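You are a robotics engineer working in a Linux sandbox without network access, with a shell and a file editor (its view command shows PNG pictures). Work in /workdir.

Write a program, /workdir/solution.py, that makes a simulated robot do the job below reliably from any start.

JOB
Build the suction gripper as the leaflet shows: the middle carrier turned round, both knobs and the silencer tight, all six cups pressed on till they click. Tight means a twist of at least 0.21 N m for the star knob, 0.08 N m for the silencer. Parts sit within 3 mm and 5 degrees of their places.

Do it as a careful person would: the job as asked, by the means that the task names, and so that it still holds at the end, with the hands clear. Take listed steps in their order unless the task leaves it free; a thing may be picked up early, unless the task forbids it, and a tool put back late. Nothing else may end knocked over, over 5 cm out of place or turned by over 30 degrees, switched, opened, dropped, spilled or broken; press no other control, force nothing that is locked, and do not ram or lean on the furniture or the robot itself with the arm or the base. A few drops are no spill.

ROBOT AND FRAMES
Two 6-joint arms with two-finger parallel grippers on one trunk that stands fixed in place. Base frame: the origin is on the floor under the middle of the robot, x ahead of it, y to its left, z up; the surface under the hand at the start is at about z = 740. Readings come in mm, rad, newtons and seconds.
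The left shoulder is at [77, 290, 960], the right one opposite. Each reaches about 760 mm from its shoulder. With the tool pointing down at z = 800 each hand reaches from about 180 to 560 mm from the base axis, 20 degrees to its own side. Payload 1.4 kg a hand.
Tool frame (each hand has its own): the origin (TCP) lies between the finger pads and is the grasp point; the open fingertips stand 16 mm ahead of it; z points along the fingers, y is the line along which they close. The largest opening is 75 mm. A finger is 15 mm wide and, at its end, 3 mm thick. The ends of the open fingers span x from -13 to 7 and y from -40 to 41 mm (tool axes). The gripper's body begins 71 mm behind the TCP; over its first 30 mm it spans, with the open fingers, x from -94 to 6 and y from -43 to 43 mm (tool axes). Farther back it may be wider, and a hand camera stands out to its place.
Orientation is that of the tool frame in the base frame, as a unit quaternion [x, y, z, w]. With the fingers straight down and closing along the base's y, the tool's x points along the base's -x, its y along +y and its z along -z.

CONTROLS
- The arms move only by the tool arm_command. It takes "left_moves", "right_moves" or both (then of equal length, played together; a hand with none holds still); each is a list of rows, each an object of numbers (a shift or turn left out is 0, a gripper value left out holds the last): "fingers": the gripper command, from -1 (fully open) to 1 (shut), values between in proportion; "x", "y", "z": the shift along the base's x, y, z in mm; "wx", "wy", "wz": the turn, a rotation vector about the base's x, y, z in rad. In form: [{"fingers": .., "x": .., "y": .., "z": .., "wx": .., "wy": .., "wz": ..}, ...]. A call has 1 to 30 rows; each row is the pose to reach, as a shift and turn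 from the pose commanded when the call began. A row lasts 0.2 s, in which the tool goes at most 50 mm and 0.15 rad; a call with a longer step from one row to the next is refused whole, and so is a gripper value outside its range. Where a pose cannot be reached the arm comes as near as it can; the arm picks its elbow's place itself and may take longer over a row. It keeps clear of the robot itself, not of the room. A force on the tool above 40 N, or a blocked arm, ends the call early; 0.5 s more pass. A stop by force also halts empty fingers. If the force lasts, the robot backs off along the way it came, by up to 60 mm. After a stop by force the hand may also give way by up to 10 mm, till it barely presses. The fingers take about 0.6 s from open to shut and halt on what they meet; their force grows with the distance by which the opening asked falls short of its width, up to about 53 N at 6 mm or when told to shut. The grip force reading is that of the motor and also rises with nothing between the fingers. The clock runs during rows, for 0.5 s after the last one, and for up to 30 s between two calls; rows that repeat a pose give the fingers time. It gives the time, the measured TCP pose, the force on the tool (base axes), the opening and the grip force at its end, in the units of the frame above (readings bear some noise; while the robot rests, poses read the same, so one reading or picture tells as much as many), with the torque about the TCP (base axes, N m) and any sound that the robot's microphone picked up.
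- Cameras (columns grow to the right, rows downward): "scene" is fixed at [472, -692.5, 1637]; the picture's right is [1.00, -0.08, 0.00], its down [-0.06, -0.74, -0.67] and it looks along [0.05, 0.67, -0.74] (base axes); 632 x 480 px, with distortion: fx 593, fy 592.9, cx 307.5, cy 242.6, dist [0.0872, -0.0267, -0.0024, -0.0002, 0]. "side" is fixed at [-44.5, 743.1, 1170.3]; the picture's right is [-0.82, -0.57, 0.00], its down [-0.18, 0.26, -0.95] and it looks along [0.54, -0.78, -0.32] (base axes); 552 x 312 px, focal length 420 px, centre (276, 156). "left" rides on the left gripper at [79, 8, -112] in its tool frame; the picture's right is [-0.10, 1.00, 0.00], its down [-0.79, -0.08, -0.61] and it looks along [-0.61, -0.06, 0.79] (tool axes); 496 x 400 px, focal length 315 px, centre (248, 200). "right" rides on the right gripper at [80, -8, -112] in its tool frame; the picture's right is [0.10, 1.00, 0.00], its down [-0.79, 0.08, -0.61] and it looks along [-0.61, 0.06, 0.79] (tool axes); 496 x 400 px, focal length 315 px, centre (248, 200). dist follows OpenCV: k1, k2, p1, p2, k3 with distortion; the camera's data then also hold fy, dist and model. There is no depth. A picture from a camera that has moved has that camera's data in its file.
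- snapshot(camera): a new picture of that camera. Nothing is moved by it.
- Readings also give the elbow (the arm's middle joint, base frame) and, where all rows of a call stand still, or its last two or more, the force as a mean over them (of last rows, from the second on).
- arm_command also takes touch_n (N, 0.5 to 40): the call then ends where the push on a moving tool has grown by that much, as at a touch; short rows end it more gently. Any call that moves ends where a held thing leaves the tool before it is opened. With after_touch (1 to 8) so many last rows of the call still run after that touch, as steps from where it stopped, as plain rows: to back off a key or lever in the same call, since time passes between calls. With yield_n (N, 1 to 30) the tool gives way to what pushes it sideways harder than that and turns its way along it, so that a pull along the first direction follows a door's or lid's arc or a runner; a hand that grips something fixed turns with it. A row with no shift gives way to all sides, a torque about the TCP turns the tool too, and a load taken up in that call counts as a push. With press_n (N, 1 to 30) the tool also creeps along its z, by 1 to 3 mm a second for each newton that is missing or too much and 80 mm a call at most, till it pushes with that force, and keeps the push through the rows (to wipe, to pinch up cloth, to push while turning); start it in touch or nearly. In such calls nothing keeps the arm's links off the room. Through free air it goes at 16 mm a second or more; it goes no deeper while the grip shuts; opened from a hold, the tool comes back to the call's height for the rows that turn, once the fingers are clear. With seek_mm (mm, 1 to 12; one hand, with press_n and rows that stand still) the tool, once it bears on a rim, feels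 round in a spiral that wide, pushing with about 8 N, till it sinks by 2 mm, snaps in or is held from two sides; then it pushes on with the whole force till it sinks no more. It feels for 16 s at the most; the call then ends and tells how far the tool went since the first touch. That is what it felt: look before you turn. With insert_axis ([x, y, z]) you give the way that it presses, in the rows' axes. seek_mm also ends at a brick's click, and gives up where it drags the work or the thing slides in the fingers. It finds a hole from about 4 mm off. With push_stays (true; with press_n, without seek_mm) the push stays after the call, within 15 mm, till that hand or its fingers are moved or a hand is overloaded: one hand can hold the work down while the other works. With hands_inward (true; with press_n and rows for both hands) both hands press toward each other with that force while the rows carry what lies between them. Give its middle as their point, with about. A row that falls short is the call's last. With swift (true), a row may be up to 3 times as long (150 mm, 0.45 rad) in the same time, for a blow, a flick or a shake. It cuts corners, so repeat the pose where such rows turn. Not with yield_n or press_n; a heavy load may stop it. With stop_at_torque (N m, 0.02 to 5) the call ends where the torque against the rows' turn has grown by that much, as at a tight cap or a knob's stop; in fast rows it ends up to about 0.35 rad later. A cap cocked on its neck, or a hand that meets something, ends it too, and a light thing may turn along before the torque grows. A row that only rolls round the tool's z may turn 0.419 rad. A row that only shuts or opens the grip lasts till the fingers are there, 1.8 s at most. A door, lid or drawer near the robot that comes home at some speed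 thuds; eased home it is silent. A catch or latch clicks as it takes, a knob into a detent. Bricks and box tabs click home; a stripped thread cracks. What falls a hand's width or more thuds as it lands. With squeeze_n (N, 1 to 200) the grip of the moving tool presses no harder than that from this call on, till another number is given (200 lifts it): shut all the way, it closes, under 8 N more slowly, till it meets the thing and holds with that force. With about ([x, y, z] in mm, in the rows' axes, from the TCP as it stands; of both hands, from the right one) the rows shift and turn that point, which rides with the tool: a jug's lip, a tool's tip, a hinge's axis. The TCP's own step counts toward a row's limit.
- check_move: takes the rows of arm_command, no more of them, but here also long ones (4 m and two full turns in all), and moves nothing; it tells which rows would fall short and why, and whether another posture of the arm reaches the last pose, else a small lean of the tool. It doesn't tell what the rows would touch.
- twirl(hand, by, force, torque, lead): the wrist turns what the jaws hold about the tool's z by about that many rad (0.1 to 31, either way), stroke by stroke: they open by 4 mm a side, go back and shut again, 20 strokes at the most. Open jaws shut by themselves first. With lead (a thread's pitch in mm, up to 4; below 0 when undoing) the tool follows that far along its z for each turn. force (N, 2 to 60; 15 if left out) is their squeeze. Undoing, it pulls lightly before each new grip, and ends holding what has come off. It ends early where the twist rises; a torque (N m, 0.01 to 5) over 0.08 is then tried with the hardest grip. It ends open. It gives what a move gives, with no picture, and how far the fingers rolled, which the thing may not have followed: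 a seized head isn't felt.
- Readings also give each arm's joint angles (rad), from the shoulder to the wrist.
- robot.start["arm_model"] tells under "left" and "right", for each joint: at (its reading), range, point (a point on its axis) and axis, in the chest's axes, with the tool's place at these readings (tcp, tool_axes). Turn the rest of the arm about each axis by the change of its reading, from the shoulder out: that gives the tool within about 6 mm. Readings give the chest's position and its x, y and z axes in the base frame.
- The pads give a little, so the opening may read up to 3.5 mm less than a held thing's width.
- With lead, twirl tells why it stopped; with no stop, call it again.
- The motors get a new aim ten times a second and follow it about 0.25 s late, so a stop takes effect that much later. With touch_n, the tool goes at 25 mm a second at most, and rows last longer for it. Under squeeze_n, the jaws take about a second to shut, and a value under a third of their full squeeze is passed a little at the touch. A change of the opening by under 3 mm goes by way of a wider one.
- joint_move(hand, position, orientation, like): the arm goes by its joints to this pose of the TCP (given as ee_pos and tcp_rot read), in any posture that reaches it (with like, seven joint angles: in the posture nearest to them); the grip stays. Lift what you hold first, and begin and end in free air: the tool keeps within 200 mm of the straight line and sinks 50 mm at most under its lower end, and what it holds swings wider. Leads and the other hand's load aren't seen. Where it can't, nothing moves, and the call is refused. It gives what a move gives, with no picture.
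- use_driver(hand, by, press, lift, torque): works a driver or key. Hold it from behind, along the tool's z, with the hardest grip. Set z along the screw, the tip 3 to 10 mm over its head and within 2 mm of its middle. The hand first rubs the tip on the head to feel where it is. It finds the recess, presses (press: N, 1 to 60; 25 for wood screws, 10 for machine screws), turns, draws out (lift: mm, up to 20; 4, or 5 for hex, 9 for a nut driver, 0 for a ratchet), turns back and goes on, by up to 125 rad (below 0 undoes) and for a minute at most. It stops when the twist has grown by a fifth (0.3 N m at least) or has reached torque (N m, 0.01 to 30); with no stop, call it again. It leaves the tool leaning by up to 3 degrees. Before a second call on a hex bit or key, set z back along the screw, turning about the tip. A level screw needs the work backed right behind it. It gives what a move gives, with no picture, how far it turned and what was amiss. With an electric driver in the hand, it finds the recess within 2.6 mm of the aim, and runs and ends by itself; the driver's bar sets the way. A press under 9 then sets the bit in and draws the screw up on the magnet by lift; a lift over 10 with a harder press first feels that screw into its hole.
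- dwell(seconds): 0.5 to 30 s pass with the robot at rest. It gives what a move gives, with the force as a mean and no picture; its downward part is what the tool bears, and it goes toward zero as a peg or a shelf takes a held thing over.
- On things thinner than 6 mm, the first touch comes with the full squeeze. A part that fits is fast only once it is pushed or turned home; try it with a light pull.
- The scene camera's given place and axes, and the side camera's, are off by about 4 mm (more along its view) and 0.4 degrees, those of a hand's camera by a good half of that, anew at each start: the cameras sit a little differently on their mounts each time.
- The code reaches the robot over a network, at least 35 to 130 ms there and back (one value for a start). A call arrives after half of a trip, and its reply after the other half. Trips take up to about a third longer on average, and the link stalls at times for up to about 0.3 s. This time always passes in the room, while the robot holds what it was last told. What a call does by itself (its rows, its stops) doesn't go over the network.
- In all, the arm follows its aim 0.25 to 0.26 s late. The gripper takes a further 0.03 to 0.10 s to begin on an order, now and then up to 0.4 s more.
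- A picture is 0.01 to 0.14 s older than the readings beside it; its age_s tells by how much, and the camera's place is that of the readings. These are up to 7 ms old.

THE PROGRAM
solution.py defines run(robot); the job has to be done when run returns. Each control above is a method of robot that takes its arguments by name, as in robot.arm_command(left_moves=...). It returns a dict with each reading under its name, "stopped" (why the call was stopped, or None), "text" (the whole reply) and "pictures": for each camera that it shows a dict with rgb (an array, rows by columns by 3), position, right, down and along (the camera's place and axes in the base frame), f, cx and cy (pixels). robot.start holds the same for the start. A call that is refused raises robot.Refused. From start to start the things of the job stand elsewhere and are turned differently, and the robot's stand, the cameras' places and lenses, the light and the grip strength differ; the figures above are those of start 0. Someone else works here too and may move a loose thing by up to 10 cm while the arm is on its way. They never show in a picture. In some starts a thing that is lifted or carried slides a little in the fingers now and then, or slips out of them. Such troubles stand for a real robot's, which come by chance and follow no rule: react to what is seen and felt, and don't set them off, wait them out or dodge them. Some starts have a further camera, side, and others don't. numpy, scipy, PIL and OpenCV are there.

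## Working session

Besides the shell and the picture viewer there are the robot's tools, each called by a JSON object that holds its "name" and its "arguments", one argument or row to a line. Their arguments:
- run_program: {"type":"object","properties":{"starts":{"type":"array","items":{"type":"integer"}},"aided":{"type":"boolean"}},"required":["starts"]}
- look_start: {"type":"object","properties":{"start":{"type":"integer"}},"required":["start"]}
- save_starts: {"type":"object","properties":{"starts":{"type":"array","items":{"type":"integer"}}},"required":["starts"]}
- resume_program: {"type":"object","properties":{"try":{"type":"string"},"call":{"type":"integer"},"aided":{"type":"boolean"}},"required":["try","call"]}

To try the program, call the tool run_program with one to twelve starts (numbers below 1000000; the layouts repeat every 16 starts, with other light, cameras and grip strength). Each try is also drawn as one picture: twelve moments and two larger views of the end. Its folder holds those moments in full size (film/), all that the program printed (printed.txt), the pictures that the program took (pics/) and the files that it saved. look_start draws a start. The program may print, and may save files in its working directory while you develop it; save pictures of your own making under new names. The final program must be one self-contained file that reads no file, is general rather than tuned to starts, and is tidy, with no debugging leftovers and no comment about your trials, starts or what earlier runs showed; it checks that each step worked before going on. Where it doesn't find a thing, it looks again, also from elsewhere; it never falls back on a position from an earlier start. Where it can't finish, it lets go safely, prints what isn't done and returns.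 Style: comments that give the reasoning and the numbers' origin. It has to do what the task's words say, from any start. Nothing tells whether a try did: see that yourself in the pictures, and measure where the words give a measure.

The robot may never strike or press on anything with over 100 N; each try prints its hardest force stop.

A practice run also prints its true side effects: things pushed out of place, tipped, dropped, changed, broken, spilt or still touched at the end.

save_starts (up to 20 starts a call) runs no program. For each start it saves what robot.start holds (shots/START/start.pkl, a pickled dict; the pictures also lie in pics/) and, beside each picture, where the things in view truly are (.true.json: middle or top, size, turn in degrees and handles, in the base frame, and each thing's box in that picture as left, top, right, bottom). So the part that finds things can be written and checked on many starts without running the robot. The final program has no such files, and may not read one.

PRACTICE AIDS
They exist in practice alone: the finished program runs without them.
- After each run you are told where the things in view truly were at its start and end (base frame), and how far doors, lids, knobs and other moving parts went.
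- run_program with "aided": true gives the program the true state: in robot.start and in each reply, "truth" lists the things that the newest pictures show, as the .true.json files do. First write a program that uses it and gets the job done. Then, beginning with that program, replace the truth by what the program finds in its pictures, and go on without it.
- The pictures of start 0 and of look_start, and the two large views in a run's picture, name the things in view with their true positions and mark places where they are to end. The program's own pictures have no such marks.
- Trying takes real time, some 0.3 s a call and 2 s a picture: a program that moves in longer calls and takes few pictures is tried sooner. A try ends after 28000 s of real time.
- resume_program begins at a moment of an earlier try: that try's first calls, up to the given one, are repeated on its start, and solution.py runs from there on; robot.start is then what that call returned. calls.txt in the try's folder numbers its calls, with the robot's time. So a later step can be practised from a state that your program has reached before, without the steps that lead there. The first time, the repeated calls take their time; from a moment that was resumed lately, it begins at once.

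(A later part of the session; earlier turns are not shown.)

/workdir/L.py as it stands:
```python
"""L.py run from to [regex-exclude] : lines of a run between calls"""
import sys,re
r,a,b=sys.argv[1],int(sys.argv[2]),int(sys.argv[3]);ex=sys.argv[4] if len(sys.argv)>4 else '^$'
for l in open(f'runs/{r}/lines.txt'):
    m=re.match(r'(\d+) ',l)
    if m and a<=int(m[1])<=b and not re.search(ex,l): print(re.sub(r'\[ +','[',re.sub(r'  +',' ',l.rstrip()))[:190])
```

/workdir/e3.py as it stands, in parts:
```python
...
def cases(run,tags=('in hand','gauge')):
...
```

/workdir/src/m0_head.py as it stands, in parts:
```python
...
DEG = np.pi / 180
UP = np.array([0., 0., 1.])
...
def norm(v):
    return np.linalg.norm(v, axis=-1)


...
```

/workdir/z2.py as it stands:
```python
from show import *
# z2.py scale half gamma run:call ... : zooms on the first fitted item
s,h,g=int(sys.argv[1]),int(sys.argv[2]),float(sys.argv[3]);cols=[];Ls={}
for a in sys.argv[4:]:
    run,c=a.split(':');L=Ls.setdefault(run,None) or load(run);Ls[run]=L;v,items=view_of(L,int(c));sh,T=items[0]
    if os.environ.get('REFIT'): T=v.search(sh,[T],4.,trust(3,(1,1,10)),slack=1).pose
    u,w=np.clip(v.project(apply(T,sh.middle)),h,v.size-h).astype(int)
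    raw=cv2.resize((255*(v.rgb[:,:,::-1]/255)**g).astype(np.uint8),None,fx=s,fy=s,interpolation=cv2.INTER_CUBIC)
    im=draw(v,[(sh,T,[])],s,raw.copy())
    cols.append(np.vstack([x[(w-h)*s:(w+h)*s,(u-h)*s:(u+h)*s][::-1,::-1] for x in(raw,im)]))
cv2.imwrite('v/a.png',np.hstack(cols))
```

```bash
cd /workdir && export OMP_NUM_THREADS=1; cat > e4.py <<'EOF'
"""e4.py run from to : each in-hand/gauge fit against the truth"""
from e3 import *
for L,e,c,nm,T,B,mid,p,t in cases(sys.argv[1]):
    if int(sys.argv[2])<=c<=int(sys.argv[3]):
        eye=e['pose'][:3,3];ray=(mid-eye)/norm(mid-eye);side=np.cross(UP,ray);side/=norm(side);up=np.cross(ray,side)
        print(c,nm,e['tag'],'err',np.array([(mid-p)@ray,(mid-p)@side,(mid-p)@up]),'ray %.0f'%(np.arccos(-ray[2])/DEG),'share %.2f score %.2f'%(e['items'][0][2],e['items'][0][4]),'slid',int(e.get('slid',0)),t['centre'],'tilt',t['tilt'])
EOF
python3 e4.py 015_start3 930 990; python3 L.py 015_start3 915 950 "survey|base"; python3 e4.py 015_start4 780 830;  python3 L.py 015_start4 780 800 "survey|base"
```

```text
930 LARGE_CUP in hand err [0.6 0.1 0.1] ray 60 share 0.55 score 0.39 slid 0 [458.0, 80.0, 869.0] tilt 1
932 LARGE_CUP in hand err [-9.1  0.8 -0.5] ray 60 share 0.63 score 0.38 slid 1 [459.0, 81.0, 848.0] tilt 1
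940 LARGE_CUP in hand err [-9.9  0.2 -0.4] ray 66 share 0.56 score 0.32 slid 0 [469.0, 76.0, 845.0] tilt 4
943 LARGE_CUP in hand err [-7.9  0.6 -0.6] ray 66 share 0.53 score 0.29 slid 0 [470.0, 77.0, 847.0] tilt 5
955 LARGE_CUP in hand err [-9.7  0.7  1. ] ray 66 share 0.61 score 0.32 slid 1 [471.0, 76.0, 838.0] tilt 5
958 LARGE_CUP in hand err [-9.   0.3  1.6] ray 57 share 0.60 score 0.43 slid 0 [467.0, 76.0, 844.0] tilt 5
970 LARGE_CUP in hand err [-10.8   0.3   1.7] ray 58 share 0.58 score 0.40 slid 0 [468.0, 75.0, 844.0] tilt 5
973 LARGE_CUP in hand err [-9.9  0.3  1.6] ray 57 share 0.60 score 0.42 slid 0 [468.0, 75.0, 844.0] tilt 5
979 LARGE_CUP in hand err [-9.8  0.4  1.1] ray 57 share 0.64 score 0.41 slid 0 [472.0, 74.0, 837.0] tilt 5
982 LARGE_CUP in hand err [-9.8  0.4  1.4] ray 57 share 0.61 score 0.43 slid 0 [467.0, 76.0, 844.0] tilt 5
988 LARGE_CUP in hand err [-10.5   0.5   1.5] ray 58 share 0.60 score 0.42 slid 0 [467.0, 76.0, 844.0] tilt 5
915 twist t=1549.00 p=[594.8 31.9 844.6] head=-1.69 lag=[4.4 -15.1 2.2 -1.7 -25.6 -23.6] F=[9. -6.7 -0.3] M=[0.09, 0.19, 0.18] w=21.10 true=[597.0, 30.0, 823.0] yaw 59 tilt 0
916 twist t=1550.00 p=[595.2 32.5 843.6] head=-6.10 lag=[5.3 -17.1 1.8 0.4 -36. -43.8] F=[-0.9 -0.4 -1.5] M=[0.08, -0.06, 0.58] w=21.10 true=[597.0, 30.0, 823.0] yaw 57 tilt 0
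917 twist more t=1551.00 p=[595.2 32.4 844.1] head=-7.59 lag=[6.4 -14.9 -1.4 16.1 -39.4 -47.5] F=[7. -5.9 0.1] M=[0.14, 0.18, 0.52] w=21.10 true=[597.0, 30.0, 823.0] yaw 57 tilt 0
920 == fit the left large cup (1480 s, clock 1555)
920 plan direct=3.60 take=[3.6 2.1] final=0.00
920 plan side=left at=[415. -141.7] lean=30.00 tilt=0.00 along=0 spot=False
922 sight (0.86 160 0.86) gap=[3.3 -2.6 2.7 -0.3 -0.3 2.3]
924 sight (0.78 180 0.78) gap=[3. 0.8 0.8 -0.3 -0.1 -2.6]
925 taking miss=[-0.4 -1.2 -0.2 0.2 0. -0.2]
926 grip width=25.60 force=58.70
928 in hand (0.67 145 0.58) (0.70 150 0.61) slid=False gap=[0.9 -0.8 0.3 -0.7 -1.3 0.1]
929 == above left large cup (1499 s, clock 1575)
930 in hand (0.55 120 0.39) (0.56 139 0.31) slid=False gap=[-1.5 0.7 0.7 0. 0.4 -0.1]
930 off off=[-2.5 -0.7 30.8 0. 0.4 -0. ] height=30.38
932 in hand (0.63 160 0.38) (0.46 103 0.32) slid=True gap=[-8.5 5.6 4.5 2. 4.1 -0.2]
932 off off=[-9.3 6. 14.2 1.8 4.1 -0. ] height=11.27
937 dipped miss=[0.6 -0.7 3.4 0.2 2.1 -0.3]
938 lowered miss=[0.2 -1.4 9.4 -0.8 -0.3 0. ]
940 in hand (0.56 146 0.32) (0.57 147 0.32) slid=False gap=[-1.1 0.8 0.4 0. 0.5 -0.2]
940 off off=[0.4 0.4 10.7 -1. 0.1 -0. ] height=10.76
943 in hand (0.53 133 0.29) (0.56 141 0.33) slid=False gap=[1.6 -1.2 -0.6 -0.1 -0.5 0. ]
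943 off off=[3.2 0.8 11.7 -0.6 -1. -0. ] height=12.20
780 LARGE_CUP gauge err [-1.3  0.5 -0.1] ray 48 share 0.90 score 0.90 slid 0 [461.0, 80.0, 838.0] tilt 0
791 LARGE_CUP in hand err [-9.1 -0.6  1. ] ray 70 share 0.66 score 0.47 slid 1 [546.0, 32.0, 861.0] tilt 3
793 LARGE_CUP in hand err [-10.9  -1.    1.7] ray 60 share 0.65 score 0.51 slid 0 [545.0, 36.0, 846.0] tilt 7
805 LARGE_CUP in hand err [-10.8   0.1   1.3] ray 60 share 0.63 score 0.41 slid 0 [548.0, 38.0, 837.0] tilt 7
808 LARGE_CUP in hand err [-11.5   0.3   1.4] ray 60 share 0.65 score 0.47 slid 0 [546.0, 36.0, 845.0] tilt 8
814 LARGE_CUP in hand err [-10.5  -1.    1.4] ray 59 share 0.68 score 0.53 slid 0 [544.0, 35.0, 844.0] tilt 9
817 LARGE_CUP in hand err [-11.8  -0.3   1.4] ray 60 share 0.64 score 0.46 slid 0 [547.0, 36.0, 844.0] tilt 8
829 LARGE_CUP in hand err [-11.2  -0.4   1.4] ray 60 share 0.60 score 0.38 slid 0 [548.0, 38.0, 837.0] tilt 7
780 gauge (0.90 178 0.90) gap=[-0.5 0.4 0.9 0. -0.4 -0.1] height=0.26
780 == fit the middle large cup (1335 s, clock 1469)
780 plan direct=4.08 take=[4.7 2.1] final=0.07
780 plan side=right at=[424.1 -204.4] lean=35.00 tilt=0.00 along=0 spot=False
783 sight (0.83 154 0.66) gap=[-1.7 -1.3 -2.8 -0.2 -0.1 -6.1]
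785 sight (0.70 161 0.56) gap=[0.9 -1. 0.6 -0.1 -0.2 -6.9]
786 taking miss=[0.2 0.2 0.8 0.1 -0.4 -0.2]
787 grip width=25.40 force=53.10
789 in hand (0.52 144 0.25) (0.48 116 0.31) slid=True gap=[-11.1 -0.2 3.7 -0.5 3.1 -0. ]
790 == above middle large cup (1355 s, clock 1494)
791 in hand (0.66 164 0.47) (0.57 160 0.41) slid=True gap=[1.2 0.7 2.8 6.8 -8.5 0.2]
791 off off=[2.5 -2.1 27.4 6.7 -7.9 0.1] height=27.02
793 in hand (0.65 167 0.51) (0.63 165 0.45) slid=False gap=[-1.1 -0.8 0.9 0.3 -0.1 -0. ]
793 off off=[0. 0.1 14.9 0.9 -0.5 0. ] height=14.91
```

```bash
cd /workdir && export OMP_NUM_THREADS=1; sed -i "s/run,c=a.split(':');/run,c=a.split(':');run=run if '_' in run else run[:3]+'_start'+run[4:];/" z2.py && python3 z2.py 4 45 0.6 015.3:928 015.3:930 015.3:932 015.4:789 015.4:793
```

```text
(no output)
```

View /workdir/v/a.png

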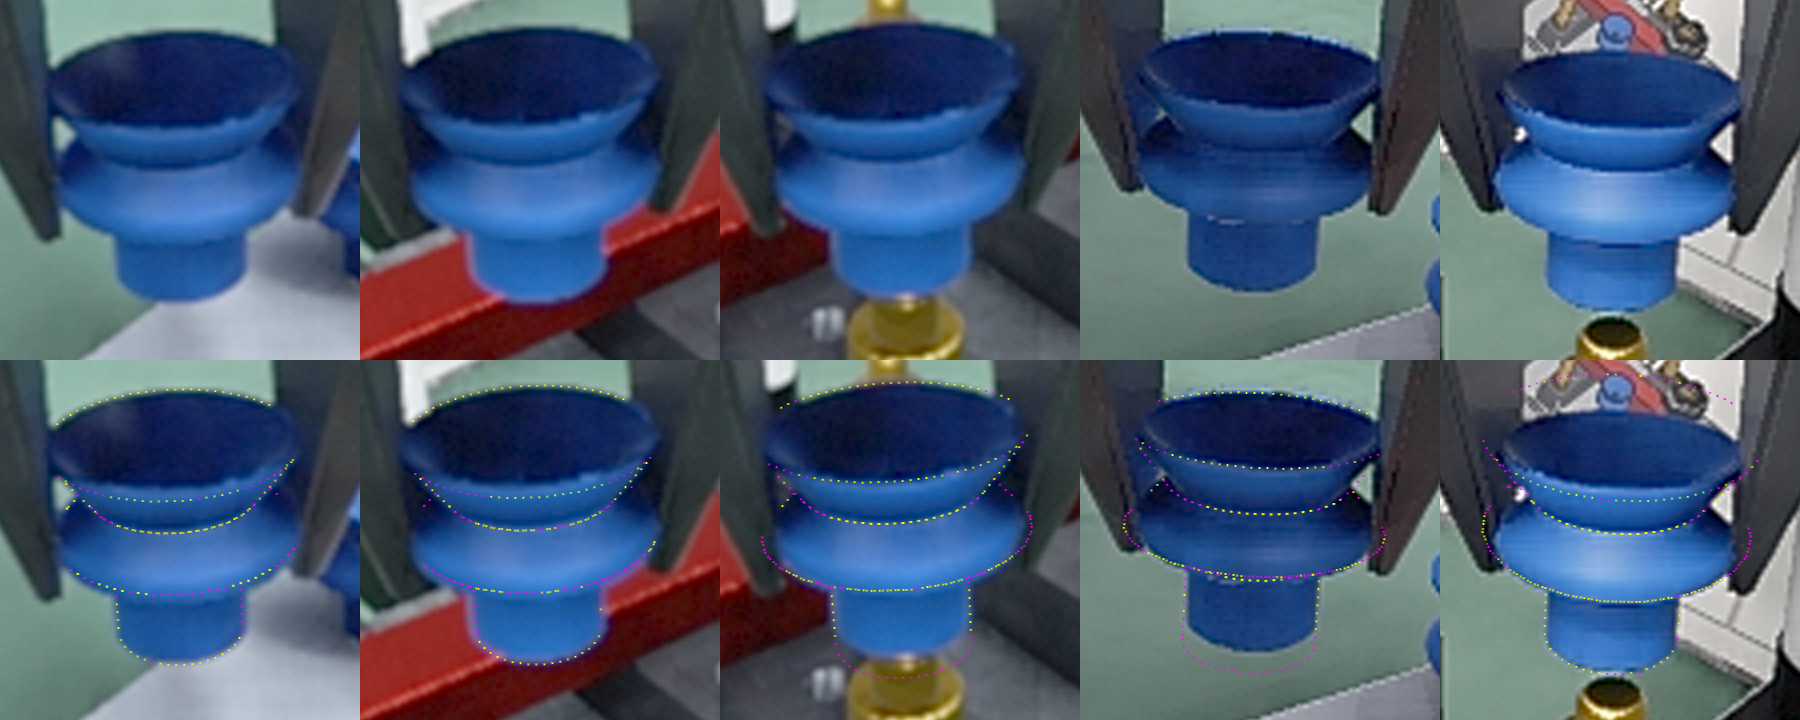

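```bash
cd /workdir && export OMP_NUM_THREADS=1; python3 L.py 015_start4 455 549 "survey|base" | cut -c1-175 | sed 's/lag=\[[^]]*\] //' | awk '/twist/{n++; if(n%2==0 && $1<468) next} {print}' | head -90
```

```text
455 twist t=948.80 p=[498.3 103.8 851.4] head=47.73 F=[4.6 -2.9 -0.1] M=[-0.08, -0.44, 0.1] w=28.80 true=[500.0, 120.0, 839.0] yaw -162 ti
457 twist t=950.90 p=[497.3 103.9 851.3] head=36.26 F=[4.8 -2.1 0.2] M=[0.04, 0.19, 0.09] w=28.80 true=[500.0, 120.0, 839.0] yaw -174 til
459 twist t=953.00 p=[496.5 104.4 850.8] head=24.79 F=[1.3 -0.3 -0.8] M=[0.03, 0.15, 0.09] w=28.80 true=[500.0, 120.0, 839.0] yaw 175 til
461 twist t=955.20 p=[496.4 105.8 851. ] head=14.06 F=[-0.1 -0.2 -2.4] M=[-0.06, -0.27, 0.17] w=28.80 true=[500.0, 120.0, 839.0] yaw 164 t
463 twist t=957.50 p=[496. 105. 851.2] head=2.71 F=[5.8 -2.7 -0.8] M=[-0.1, 0.08, 0.14] w=28.80 true=[500.0, 120.0, 839.0] yaw 153 tilt 
465 twist t=959.50 p=[496.5 106.9 851. ] head=-8.34 F=[4. -1.9 -1.2] M=[-0.06, -0.14, 0.27] w=28.80 true=[500.0, 120.0, 839.0] yaw 142 t
467 twist t=961.60 p=[496.9 108.5 850.8] head=-19.00 F=[3.1 -1.1 -2.7] M=[0.04, -0.15, 0.3] w=28.80 true=[500.0, 120.0, 839.0] yaw 131 til
468 twist t=962.80 p=[497. 108.1 850.8] head=-24.75 F=[-4.6 1.8 -4.8] M=[-0.13, -0.21, 0.33] w=28.80 true=[500.0, 120.0, 839.0] yaw 126
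469 twist t=963.80 p=[497. 108.1 850.1] head=-30.34 F=[-3.7 1. 0.4] M=[-0.04, -0.19, 0.37] w=28.80 true=[500.0, 120.0, 839.0] yaw 120 til
470 twist t=965.00 p=[497.3 109. 849.9] head=-35.27 F=[-9.9 2.6 -0.2] M=[0.02, -0.41, 0.54] w=28.80 true=[500.0, 120.0, 839.0] yaw 115 tilt
471 twist more t=966.10 p=[497.2 108.1 850.9] head=-37.33 F=[5.2 -2.5 0.1] M=[0.12, 0.42, 0.43] w=28.80 true=[500.0, 120.0, 839.0] yaw 1
472 twist t=967.20 p=[497.7 109.5 849.9] head=-40.75 F=[-8.5 1.6 1.7] M=[0.18, -0.31, 0.57] w=28.80 true=[500.0, 120.0, 839.0] yaw 110 til
473 twist more t=968.20 p=[496.9 107.7 850.1] head=-42.73 F=[-5.8 1.8 -0.2] M=[0.0, 0.03, 0.53] w=28.90 true=[500.0, 120.0, 839.0] yaw 108
476 == tighten the right knob (921 s, clock 973)
476 screw side=right lean=15.00 lo=-61.25 hi=118.75
479 gauge (0.72 141 0.52) gap=[-0.2 -0.4 0.3 0.1 0.1 0.2] height=-0.16
481 gauge (0.73 171 0.55) gap=[-0.3 -0.5 0.9 0.6 -0.4 -0.5] height=0.06
483 gauge (0.74 204 0.55) gap=[-0.5 -0.6 0.9 0.8 -0.5 0. ] height=0.00
486 twist t=993.10 p=[499.6 -75.8 851.3] head=76.82 F=[1.2 -0.7 -0.1] M=[0.02, 0.04, 0.14] w=28.60 true=[500.0, -60.0, 839.0] yaw 107 tilt 
487 twist t=994.20 p=[500.7 -78.1 851.3] head=70.65 F=[5. 1.7 1.5] M=[-0.04, 0.27, 0.13] w=28.70 true=[500.0, -60.0, 839.0] yaw 101 tilt 0
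488 twist t=995.20 p=[499.4 -75.9 850.8] head=65.46 F=[-6.4 -4.5 -0.2] M=[0.05, -0.22, 0.12] w=28.60 true=[500.0, -60.0, 839.0] yaw 96 ti
489 twist t=996.30 p=[499.7 -77.1 851.1] head=59.53 F=[2.3 0.1 -1. ] M=[-0.07, 0.22, 0.21] w=28.60 true=[500.0, -60.0, 839.0] yaw 90 tilt
490 twist t=997.30 p=[498.8 -75.7 850.6] head=54.38 F=[-5.7 -4.2 0.5] M=[0.11, -0.09, 0.2] w=28.60 true=[500.0, -60.0, 839.0] yaw 85 tilt
491 twist t=998.30 p=[499.5 -77. 850.7] head=48.24 F=[-0.4 0.5 0.5] M=[-0.18, -0.11, 0.13] w=28.60 true=[500.0, -60.0, 839.0] yaw 79 til
492 twist t=999.40 p=[498. -75.1 851.2] head=42.69 F=[7.8 3. 0.7] M=[-0.08, 0.15, 0.17] w=28.60 true=[500.0, -60.0, 839.0] yaw 73 tilt 0
493 twist t=1000.40 p=[498.7 -75.5 850.4] head=37.17 F=[-4.6 -3.3 1. ] M=[0.02, 0.0, 0.21] w=28.60 true=[500.0, -60.0, 839.0] yaw 68 til
494 twist t=1001.50 p=[498.7 -75.6 850.3] head=31.37 F=[-5.3 -4.5 0.3] M=[0.18, 0.02, 0.18] w=28.60 true=[500.0, -60.0, 839.0] yaw 62 ti
495 twist t=1002.50 p=[499.2 -76.5 851.5] head=25.52 F=[5.6 2.8 -2.8] M=[-0.13, 0.09, 0.16] w=28.60 true=[500.0, -60.0, 839.0] yaw 56 
496 twist t=1003.60 p=[497.5 -74.2 850.6] head=20.10 F=[-5.7 -3.3 -0.4] M=[0.01, 0.01, 0.18] w=28.60 true=[500.0, -60.0, 839.0] yaw 50 tilt 
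497 twist t=1004.60 p=[498.5 -75.3 850.6] head=14.13 F=[-7.1 -4.7 -0.5] M=[0.07, -0.13, 0.21] w=28.60 true=[500.0, -60.0, 839.0] yaw 45 ti
498 twist t=1005.60 p=[497.5 -73.8 850.6] head=8.91 F=[-7.3 -4.5 0.3] M=[0.17, -0.05, 0.2] w=28.60 true=[500.0, -60.0, 839.0] yaw 39 tilt 
499 twist t=1006.70 p=[498.2 -74.8 850.2] head=2.91 F=[-5. -3. 1.] M=[0.08, -0.11, 0.21] w=28.60 true=[500.0, -60.0, 839.0] yaw 33 tilt 0
500 twist t=1007.70 p=[497.6 -72.8 850.5] head=-2.52 F=[-6. -4.7 -0.1] M=[0.17, -0.04, 0.19] w=28.60 true=[500.0, -60.0, 839.0] yaw 28 tilt
501 twist t=1008.80 p=[498.4 -74.3 850.3] head=-8.20 F=[-4.6 -3.3 0.2] M=[-0.14, 0.01, 0.24] w=28.60 true=[500.0, -60.0, 839.0] yaw 22 til
502 twist t=1009.90 p=[498.2 -73. 850.8] head=-13.89 F=[0. 0.1 0.8] M=[0.08, -0.01, 0.14] w=28.60 true=[500.0, -60.0, 839.0] yaw 17 tilt 0
503 twist t=1010.90 p=[498.7 -73.9 850.5] head=-19.73 F=[-6.7 -4.5 -0.6] M=[-0.06, -0.06, 0.25] w=28.60 true=[500.0, -60.0, 839.0] yaw 1
504 twist t=1012.00 p=[498. -71.8 850.7] head=-24.90 F=[-1.3 -1.6 1.2] M=[-0.03, 0.33, 0.25] w=28.60 true=[500.0, -60.0, 839.0] yaw 5 tilt
505 twist t=1013.00 p=[498.8 -72.8 850.4] head=-30.86 F=[-4.2 -2.5 -0.6] M=[-0.11, 0.4, 0.31] w=28.60 true=[500.0, -60.0, 839.0] yaw 0 ti
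506 twist t=1014.10 p=[498.6 -72.5 850.2] head=-36.42 F=[-10.7 -6.6 0.2] M=[-0.05, 0.16, 0.33] w=28.60 true=[500.0, -60.0, 839.0] yaw -6
507 twist t=1015.10 p=[499. -72.7 850.2] head=-42.15 F=[-11.1 -6.3 -0.2] M=[-0.16, 0.38, 0.31] w=28.60 true=[500.0, -60.0, 839.0] yaw -11
508 twist t=1016.20 p=[498.7 -70.8 850.4] head=-47.66 F=[-0.6 -1.5 0.8] M=[-0.12, 0.39, 0.3] w=28.60 true=[500.0, -60.0, 839.0] yaw -17 tilt
509 twist t=1017.20 p=[499.6 -73.1 850.5] head=-53.47 F=[-12.3 -6.5 0.2] M=[-0.03, 0.31, 0.31] w=28.60 true=[500.0, -60.0, 839.0] yaw -23 
510 twist t=1018.30 p=[498.9 -70.4 850.5] head=-58.90 F=[-2. -2.9 -0.1] M=[-0.01, 0.41, 0.4] w=28.60 true=[500.0, -60.0, 839.0] yaw -28 ti
513 gauge (0.71 212 0.51) gap=[-0.5 1.6 3.1 -0.7 0.3 2.8] height=1.60
517 >> stopped in row 29 (right hand): the held thing left the tool; the commanded pose is now the measured one | stopped in row 29 (right hand): the held thing left the tool;
517 SETBACK why=the right arm was stopped: stopped in row 29 (right hand): the held thing left the tool; the commanded pose is now the measured one
522 screw side=right lean=15.00 lo=-61.25 hi=118.75
524 gauge (0.76 157 0.52) gap=[-0.2 -0.8 -0.7 -0.1 0.1 34.3] height=0.07
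526 gauge (0.71 181 0.44) gap=[-0.9 -1.1 1.2 0.2 -0.4 0.5] height=-0.29
528 gauge (0.66 197 0.41) gap=[-0.7 -1.1 1.2 0.2 -0.5 -0. ] height=-0.33
531 twist t=1067.80 p=[501.9 -75.7 850.2] head=94.23 F=[9.1 4.1 0.8] M=[0.04, 0.46, 0.69] w=28.80 true=[500.0, -60.0, 839.0] yaw -55 tilt 
532 twist more t=1068.90 p=[500.7 -73.9 850.2] head=93.52 F=[7.6 2.6 0.8] M=[0.01, 0.43, 0.86] w=28.90 true=[500.0, -60.0, 839.0] yaw -55 
535 == tighten the left knob (1019 s, clock 1074)
535 screw side=left lean=20.00 lo=-111.65 hi=68.35
538 gauge (0.70 130 0.48) gap=[-0.1 0.5 0.2 -0. -0.4 0.2] height=-0.54
540 gauge (0.77 192 0.48) gap=[-0.8 0.7 1.1 -0.5 -0.9 0. ] height=-0.54
542 gauge (0.75 221 0.54) gap=[-0.8 0.8 1.1 -0.5 -0.8 -0.6] height=-0.46
545 twist t=1094.20 p=[500.5 106.1 850.2] head=15.03 F=[6.5 -4.5 0.4] M=[0.5, 0.0, 0.7] w=28.90 true=[500.0, 120.0, 839.0] yaw 108 tilt 
546 twist more t=1095.20 p=[500.1 105.1 850.4] head=14.29 F=[3.4 -1.5 -2.3] M=[0.07, 0.07, 0.86] w=29.30 true=[500.0, 120.0, 839.0] yaw 
549 == fit the silencer (1038 s, clock 1100)
549 plan direct=6.90 take=[inf 0.2] final=1.00
549 plan side=right at=[617.4 -210.7] lean=40.00 tilt=0.00 along=0 spot=False
```

```bash
cd /workdir && export OMP_NUM_THREADS=1; python3 z2.py 4 50 1 015.0:578 015.2:693 015.3:900 015.0:569 015.2:688 2>&1 | tail -1; python3 e4.py 015_start3 870 912 | tail -3
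```

```text
IndexError: list index out of range
885 SILENCER gauge err [ 0.5  0.  -0.5] ray 68 share 0.64 score 0.53 slid 0 [597.0, 30.0, 823.0] tilt 0
898 SILENCER gauge err [ 0.8  0.  -0.5] ray 70 share 0.66 score 0.42 slid 0 [597.0, 30.0, 823.0] tilt 0
911 SILENCER gauge err [ 0.7 -0.2 -0.9] ray 69 share 0.72 score 0.56 slid 0 [597.0, 30.0, 823.0] tilt 0
```

```bash
cd /workdir && export OMP_NUM_THREADS=1; sed -i 's/sh,T=items\[0\]/sh,T=[i for i in items if len(i[0].solids)<20][0]/' z2.py; python3 z2.py 3 62 1 015.0:578 015.2:693 015.3:898 015.0:569 015.2:688 2>&1 | tail -1
```

```text
(no output)
```

View /workdir/v/a.png

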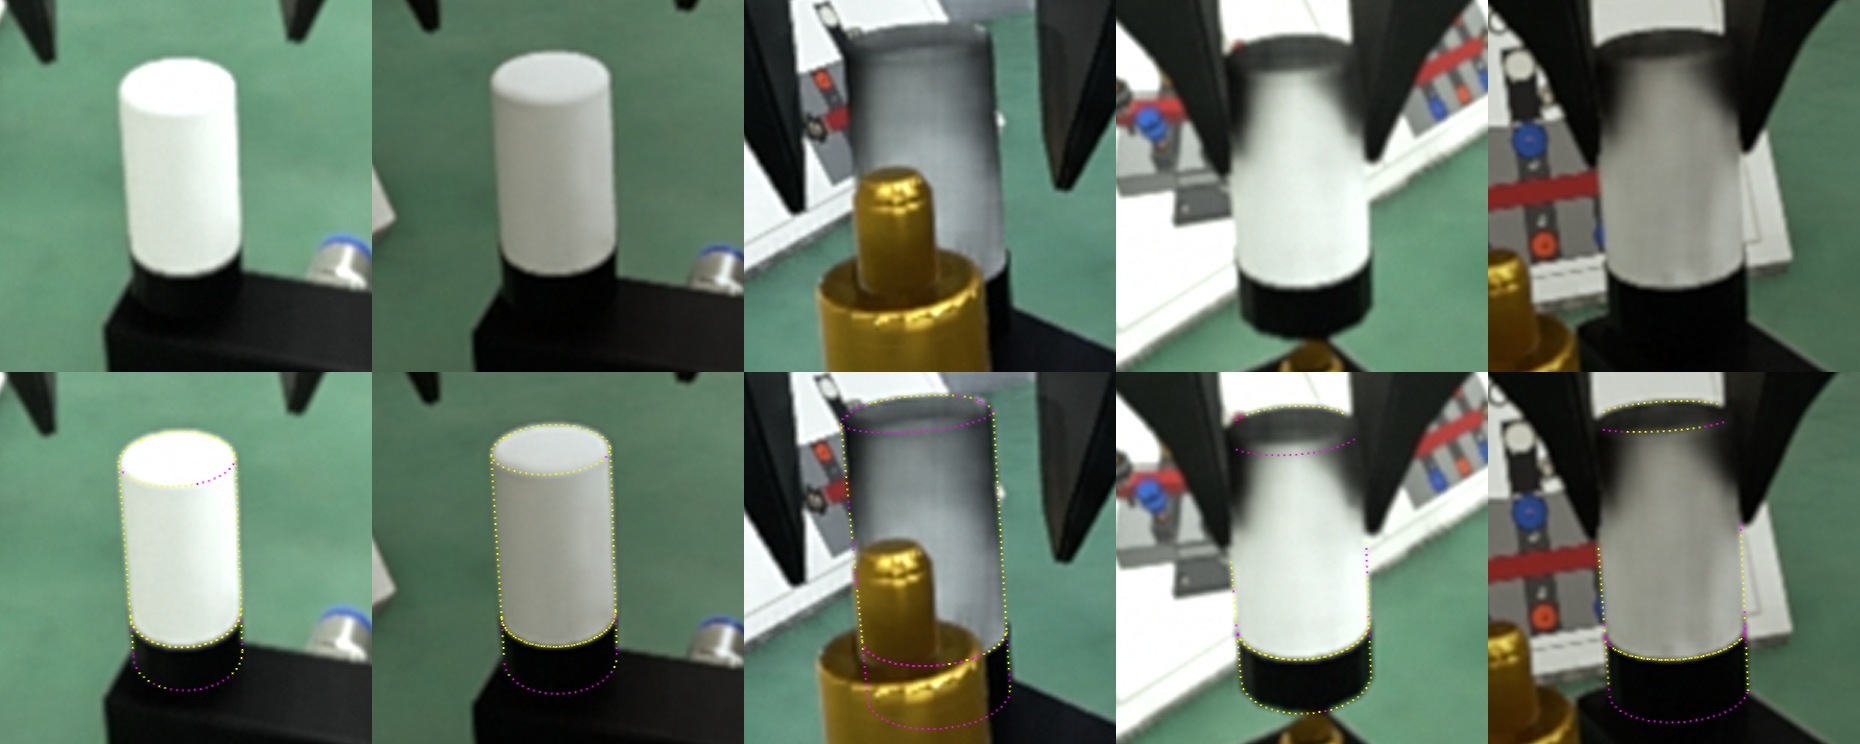

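```bash
cd /workdir && cat pf.py; cat e1.py | head -30
```

```text
"""pf.py KIND runs... : fits a round part's model to in-hand pictures, with the true places"""
from show import *
TB=flat(500,30,800)
def knob(g):
    star=np.tile([g.R,g.Rm,g.Rv,g.Rm],6)
    return Shape(dark=lathe(0,0,(g.r0,0),(g.r0,g.h0),(star,g.h0),(star,g.top-g.cz))+spot(0,0,g.rh,g.bt+.01),bevel=lathe(0,0,(star,g.top-g.cz),(star-g.c,g.top)),brass=spot(0,0,g.rb,g.bt))
def sil(g): return Shape(dark=lathe(0,0,(g.r0,0),(g.r0,g.h0)),pale=lathe(0,0,(g.r,g.h0),(g.r,g.top-g.cz)),bevel=lathe(0,0,(g.r,g.top-g.cz),(g.r-g.c,g.top)))
def cup(g): return Shape(blue=lathe(0,0,(g.r0,0),(g.r0,g.h0),(g.r1,g.h1),(g.r2,g.h2),(g.r3,g.top-g.lip),(g.r3,g.top)))
M=dict(KNOB=(knob,'star knob',11.15,dict(R=17,Rm=15.4,Rv=13.8,r0=9.6,h0=8.4,top=22,cz=1.5,c=1.5,rh=3.85,rb=6.9,bt=22.3)),
 SILENCER=(sil,'silencer',22.5,dict(r0=11.2,h0=10,r=11,top=45,cz=1.5,c=1.5)),
 LARGE_CUP=(cup,'large suction cup',12,dict(r0=6.75,h0=10,r1=13.35,h1=13,r2=9.35,h2=17.55,r3=13.5,top=24,lip=.7)),
 SMALL_CUP=(cup,'small suction cup',9.5,dict(r0=5.7,h0=8.45,r1=9.3,h1=11.5,r2=7.4,h2=15.3,r3=9.3,top=19,lip=.7)))
src=open('ba.py').read();exec(src[src.index('def outl'):src.index("if __name__")])
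def gather(name,runs,tilt=1):
    out=[]
    for run in runs:
        L=load(run);calls={e['call']:e for e in L if e['tag']=='call'}
        for e in L:
            if e['tag']!='in hand' or e['items'][0][0]!=name: continue
            b=[x for x in L if x['tag']=='base' and x['call']==e['call']]
            if not b or b[0]['items'][0][2]<.6: continue
            C=TB@inv(b[0]['items'][0][1]);v,_=view_of(L,e['call']);v.pose=C@v.pose;v.cover=[(s,C@T) for s,T in v.cover];T=C@e['items'][0][1]
            tr=[t for t in calls[e['call']]['reply'].get('truth',[]) if t['name']==M[name][1]]
            if not tr: continue
            t=min(tr,key=lambda t:norm(T[:3,3]-t['centre']))
            if t['tilt']<=tilt: out.append([run,e['call'],v,flat(*(np.array(t['centre'])-UP*M[name][2]),yaw_of(T)),T,t])
    return out
if __name__=='__main__':
    name=sys.argv[1];mk,_,mid,P0=M[name];data=gather(name,sys.argv[2:],int(os.environ.get('TILT',1)));print(len(data),'pictures')
    make=lambda p:mk(type('G',(),p));p=dict(P0);names=list(p);S=make(p);I=trust(.4,(.8,.8,10))
    for d in data: d[4]=d[2].search(S,[d[3]],2.,I,slack=1,prior=d[3]).pose
    for it,reach in enumerate([3,2,2,2]+[1.5]*10):
        S=make(p);dC=np.array([(make({**p,n:p[n]+.01}).corners-S.corners)*100 for n in names]);H=np.zeros((len(p),)*2);g=np.zeros(len(p));back=[];tot=cnt=0
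        for run,call,v,P,T,t in data:
            a,b,fr,X,D=outl(v,S,T,[],1.5);uv,n=v.normals(T,X,D);o,c=v.nearest_edges(uv,n,reach);W=apply(T,X);Pc=apply(inv(v.pose),W)
            m=n*v.f/Pc[:,2:];pull=np.c_[m,-(m*Pc[:,:2]).sum(1)/Pc[:,2]]@v.pose[:3,:3].T
            J=np.einsum('pkj,kj->kp',dC[:,b]*(1-fr)+dC[:,a]*fr,pull@T[:3,:3]);K=np.c_[pull,np.cross(W-T[:3,3],pull)];w=c/(c+15)/(1+(o/(.3*reach))**2)/.36
            A=np.linalg.inv(K.T@(K*w[:,None])+I);Bm=K.T@(J*w[:,None]);gc=K.T@(w*o)+I@gap(P,T)
            H+=J.T@(J*w[:,None])-Bm.T@A@Bm;g+=J.T@(w*o)-Bm.T@A@gc;back.append((A,Bm,gc));tot+=((c>0)&(abs(o)<.5)).sum();cnt+=len(o)
        pri=np.array([{'top':.15,'bt':.15}.get(n,.4) for n in names])**-2.
        d=np.linalg.solve(H+np.diag(pri),g-pri*np.array([p[n]-P0[n] for n in names]))
        for i,n in enumerate(names): p[n]=max(.1,p[n]+d[i])
        for x,(A,Bm,gc) in zip(data,back): x[4]=nudge(x[4],A@(gc-Bm@d))
        if it in(0,7,13): print(it,'%.3f'%(tot/cnt),' '.join('%s=%.2f'%kv for kv in p.items()),flush=True)
    S=make(p)
    for run,call,v,P,T,t in data:
        ray=(T[:3,3]-v.pose[:3,3])/norm(T[:3,3]-v.pose[:3,3]);r=[]
        for sh in(globals()[name],S):
            f=v.search(sh,[P],3.,trust(5,(.5,.5,10)),slack=1);e=f.pose[:3,3]-P[:3,3];r.append('%s along %.1f share %.2f'%(e,e@ray,f.share))
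        if os.environ.get('V'): print(run,call,*r,sep=' | ')
from show import *
NAME={'CARRIER':'cup carrier','BAR':'clamp bar','KNOB':'star knob','SILENCER':'silencer','LARGE_CUP':'large suction cup','SMALL_CUP':'small suction cup'}
B=flat(500,30,800);REFIT=os.environ.get('REFIT')
for run in sys.argv[1:]:
    L=load(run);calls={e['call']:e for e in L if e['tag']=='call'}
    print(run)
    for e in L:
        if e['tag']=='in hand':
            b=[x for x in L if x['tag']=='base' and x['call']==e['call']]
            if not b: continue
            name,T=e['items'][0][:2];v,items=view_of(L,e['call']);bs,Bf=b[0]['items'][0][:2]
            if REFIT:
                fb=v.search(globals()[bs],[Bf],6.,trust(3,.5),[(globals()[name],T)],slack=1);Bf=fb.pose
                across=v.pose[:3,0];axes=np.c_[np.cross(across,T[:3,2]),across,T[:3,2]]
                T=v.search(globals()[name],[T],6.,trust(3,1.5),slack=1).pose
            rel=B@inv(Bf)@T
            mid=apply(rel,globals()[name].middle)
            tr=[t for t in calls[e['call']]['reply'].get('truth',[]) if t['name']==NAME[name]]
            if not tr: continue
            t=min(tr,key=lambda t:norm(mid-t['centre']))
            cam=(B@inv(Bf)@e['pose'])[:3,3];ray=(mid-cam)/norm(mid-cam);d=mid-t['centre']
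            print(e['call'],name,'err',d,'along ray %.1f'%(d@ray),'perp %.1f'%norm(d-ray*(d@ray)),'tilt est %.1f true %d'%(np.degrees(np.arccos(rel[2,2])),t['tilt']),'%.2f'%fb.share if REFIT else '')
```

```bash
cd /workdir && export OMP_NUM_THREADS=1; sed -n '/def outl/,/if __name__/p' ba.py; python3 z2.py 5 37 0.7 015.4:780 015.4:785 015.5:905 015.3:1060 015.4:949 2>&1 | tail -1; grep -E "^(9[0-9][0-9]|10[0-9][0-9]) (in hand|gauge|sight)" runs/015_start4/lines.txt | cut -c1-50 | tr '\n' ';' | cut -c1-1500
```

```text
def outl(v,shape,T,others,spacing=2.5):
    planes = shape.planes.reshape(-1, 4)
    front = np.r_[planes[:, :3] @ apply(inv(T), v.pose[:3, 3]) > planes[:, 3], True]
    a, b, f, g, sharp = shape.edges.T
    keep = (front[f] != front[g]) | (front[f] & (sharp > 0));a,b=a[keep],b[keep]
    A, B = shape.corners[a], shape.corners[b]
    length = np.minimum(norm(v.project(apply(T, A)) - v.project(apply(T, B))), 900) + 1e-9
    end = np.cumsum(length);along = np.arange(spacing / 2, end[-1], spacing);e = np.searchsorted(end, along)
    fr=((end[e] - along) / length[e])[:, None];X = B[e] + (A - B)[e] * fr
    ok = v.visible(shape, T, X, others);D = (A - B)[e[ok]]
    return a[e][ok],b[e][ok],fr[ok],X[ok],D/norm(D)[:,None]
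if __name__=='__main__':
IndexError: list index out of range
904 in hand (0.66 165 0.51) (0.63 168 0.47) slid=F;908 in hand (0.64 164 0.49) (0.65 167 0.50) slid=F;916 sight (0.82 141 0.65) gap=[ 0.8 -5.7 -8.8  0.3;918 sight (0.06 12 0.00) gap=[-19.1 -12.1   2.2  -;925 sight (0.85 145 0.73) gap=[ 1.  -4.8 -8.1 -0.1;927 sight (0.79 175 0.50) gap=[ 1.1 -0.9  0.5 -0.1;931 in hand (0.66 133 0.42) (0.67 134 0.42) slid=F;933 in hand (0.77 158 0.56) (0.78 158 0.56) slid=F;935 in hand (0.75 157 0.55) (0.79 168 0.58) slid=F;942 in hand (0.71 149 0.50) (0.72 154 0.52) slid=F;946 gauge (0.85 165 0.85) gap=[ 1.3 -0.  -0.9  0.3;949 sight (0.92 136 0.92) gap=[-1.1 -0.3 -2.7 -0. ;951 sight (0.84 179 0.84) gap=[ 0.5  0.5  0.5  0. ;955 in hand (0.89 170 0.89) (0.89 170 0.89) slid=F;957 in hand (0.84 167 0.84) (0.86 170 0.86) slid=F;959 in hand (0.90 179 0.90) (0.93 185 0.93) slid=F;963 in hand (0.93 183 0.93) (0.92 181 0.92) slid=F;967 gauge (0.90 165 0.90) gap=[-0.7 -0.7  2.  -0.3;971 sight (0.75 128 0.59) gap=[ 5.8 -4.6  5.6  0. ;973 sight (0.82 172 0.75) gap=[ 0.7  1.2  1.3 -0.1;977 in hand (0.81 163 0.57) (0.81 162 0.57) slid=F;979 in hand (0.80 162 0.57) (0.80 161 0.57) slid=F;981 in hand (0.82 164 0.59) (0.84 167 0.60) slid=F;985 in hand (0.75 156 0.52) (0.76 156 0.55) slid=F;989 gauge (0.73 144 0.71) gap=[-0.2  0.1  0.9 -0. ;992 sight (0.82 144 0.78) gap=[-1.8 -3.  -1.8  0. ;994 sight (0.83 178 0.81) gap=[ 1.4  0.1  0.1 -0. ;998 in hand (0.75 140 0.44) (0.75 139 0.44) slid=F;1000 in hand (0.79 147 0.75) (0.79 146 0.74) slid=;1002 in hand (0.83 16
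```

```bash
cd /workdir && export OMP_NUM_THREADS=1; python3 z2.py 6 30 0.7 015.4:955 015.4:927 015.4:981 015.4:973 015.4:1000 2>&1 | tail -1; cp v/a.png v/b.png; python3 z2.py 4 46 0.5 015.4:483 015.4:542 015.3:292 015.2:300 015.4:256 2>&1 | tail -1;  grep -E "in hand" runs/015_start2/lines.txt | awk '$1>280 && $1<340 {printf "%s ",$1}'
```

```text
IndexError: list index out of range
328 330 332 
```

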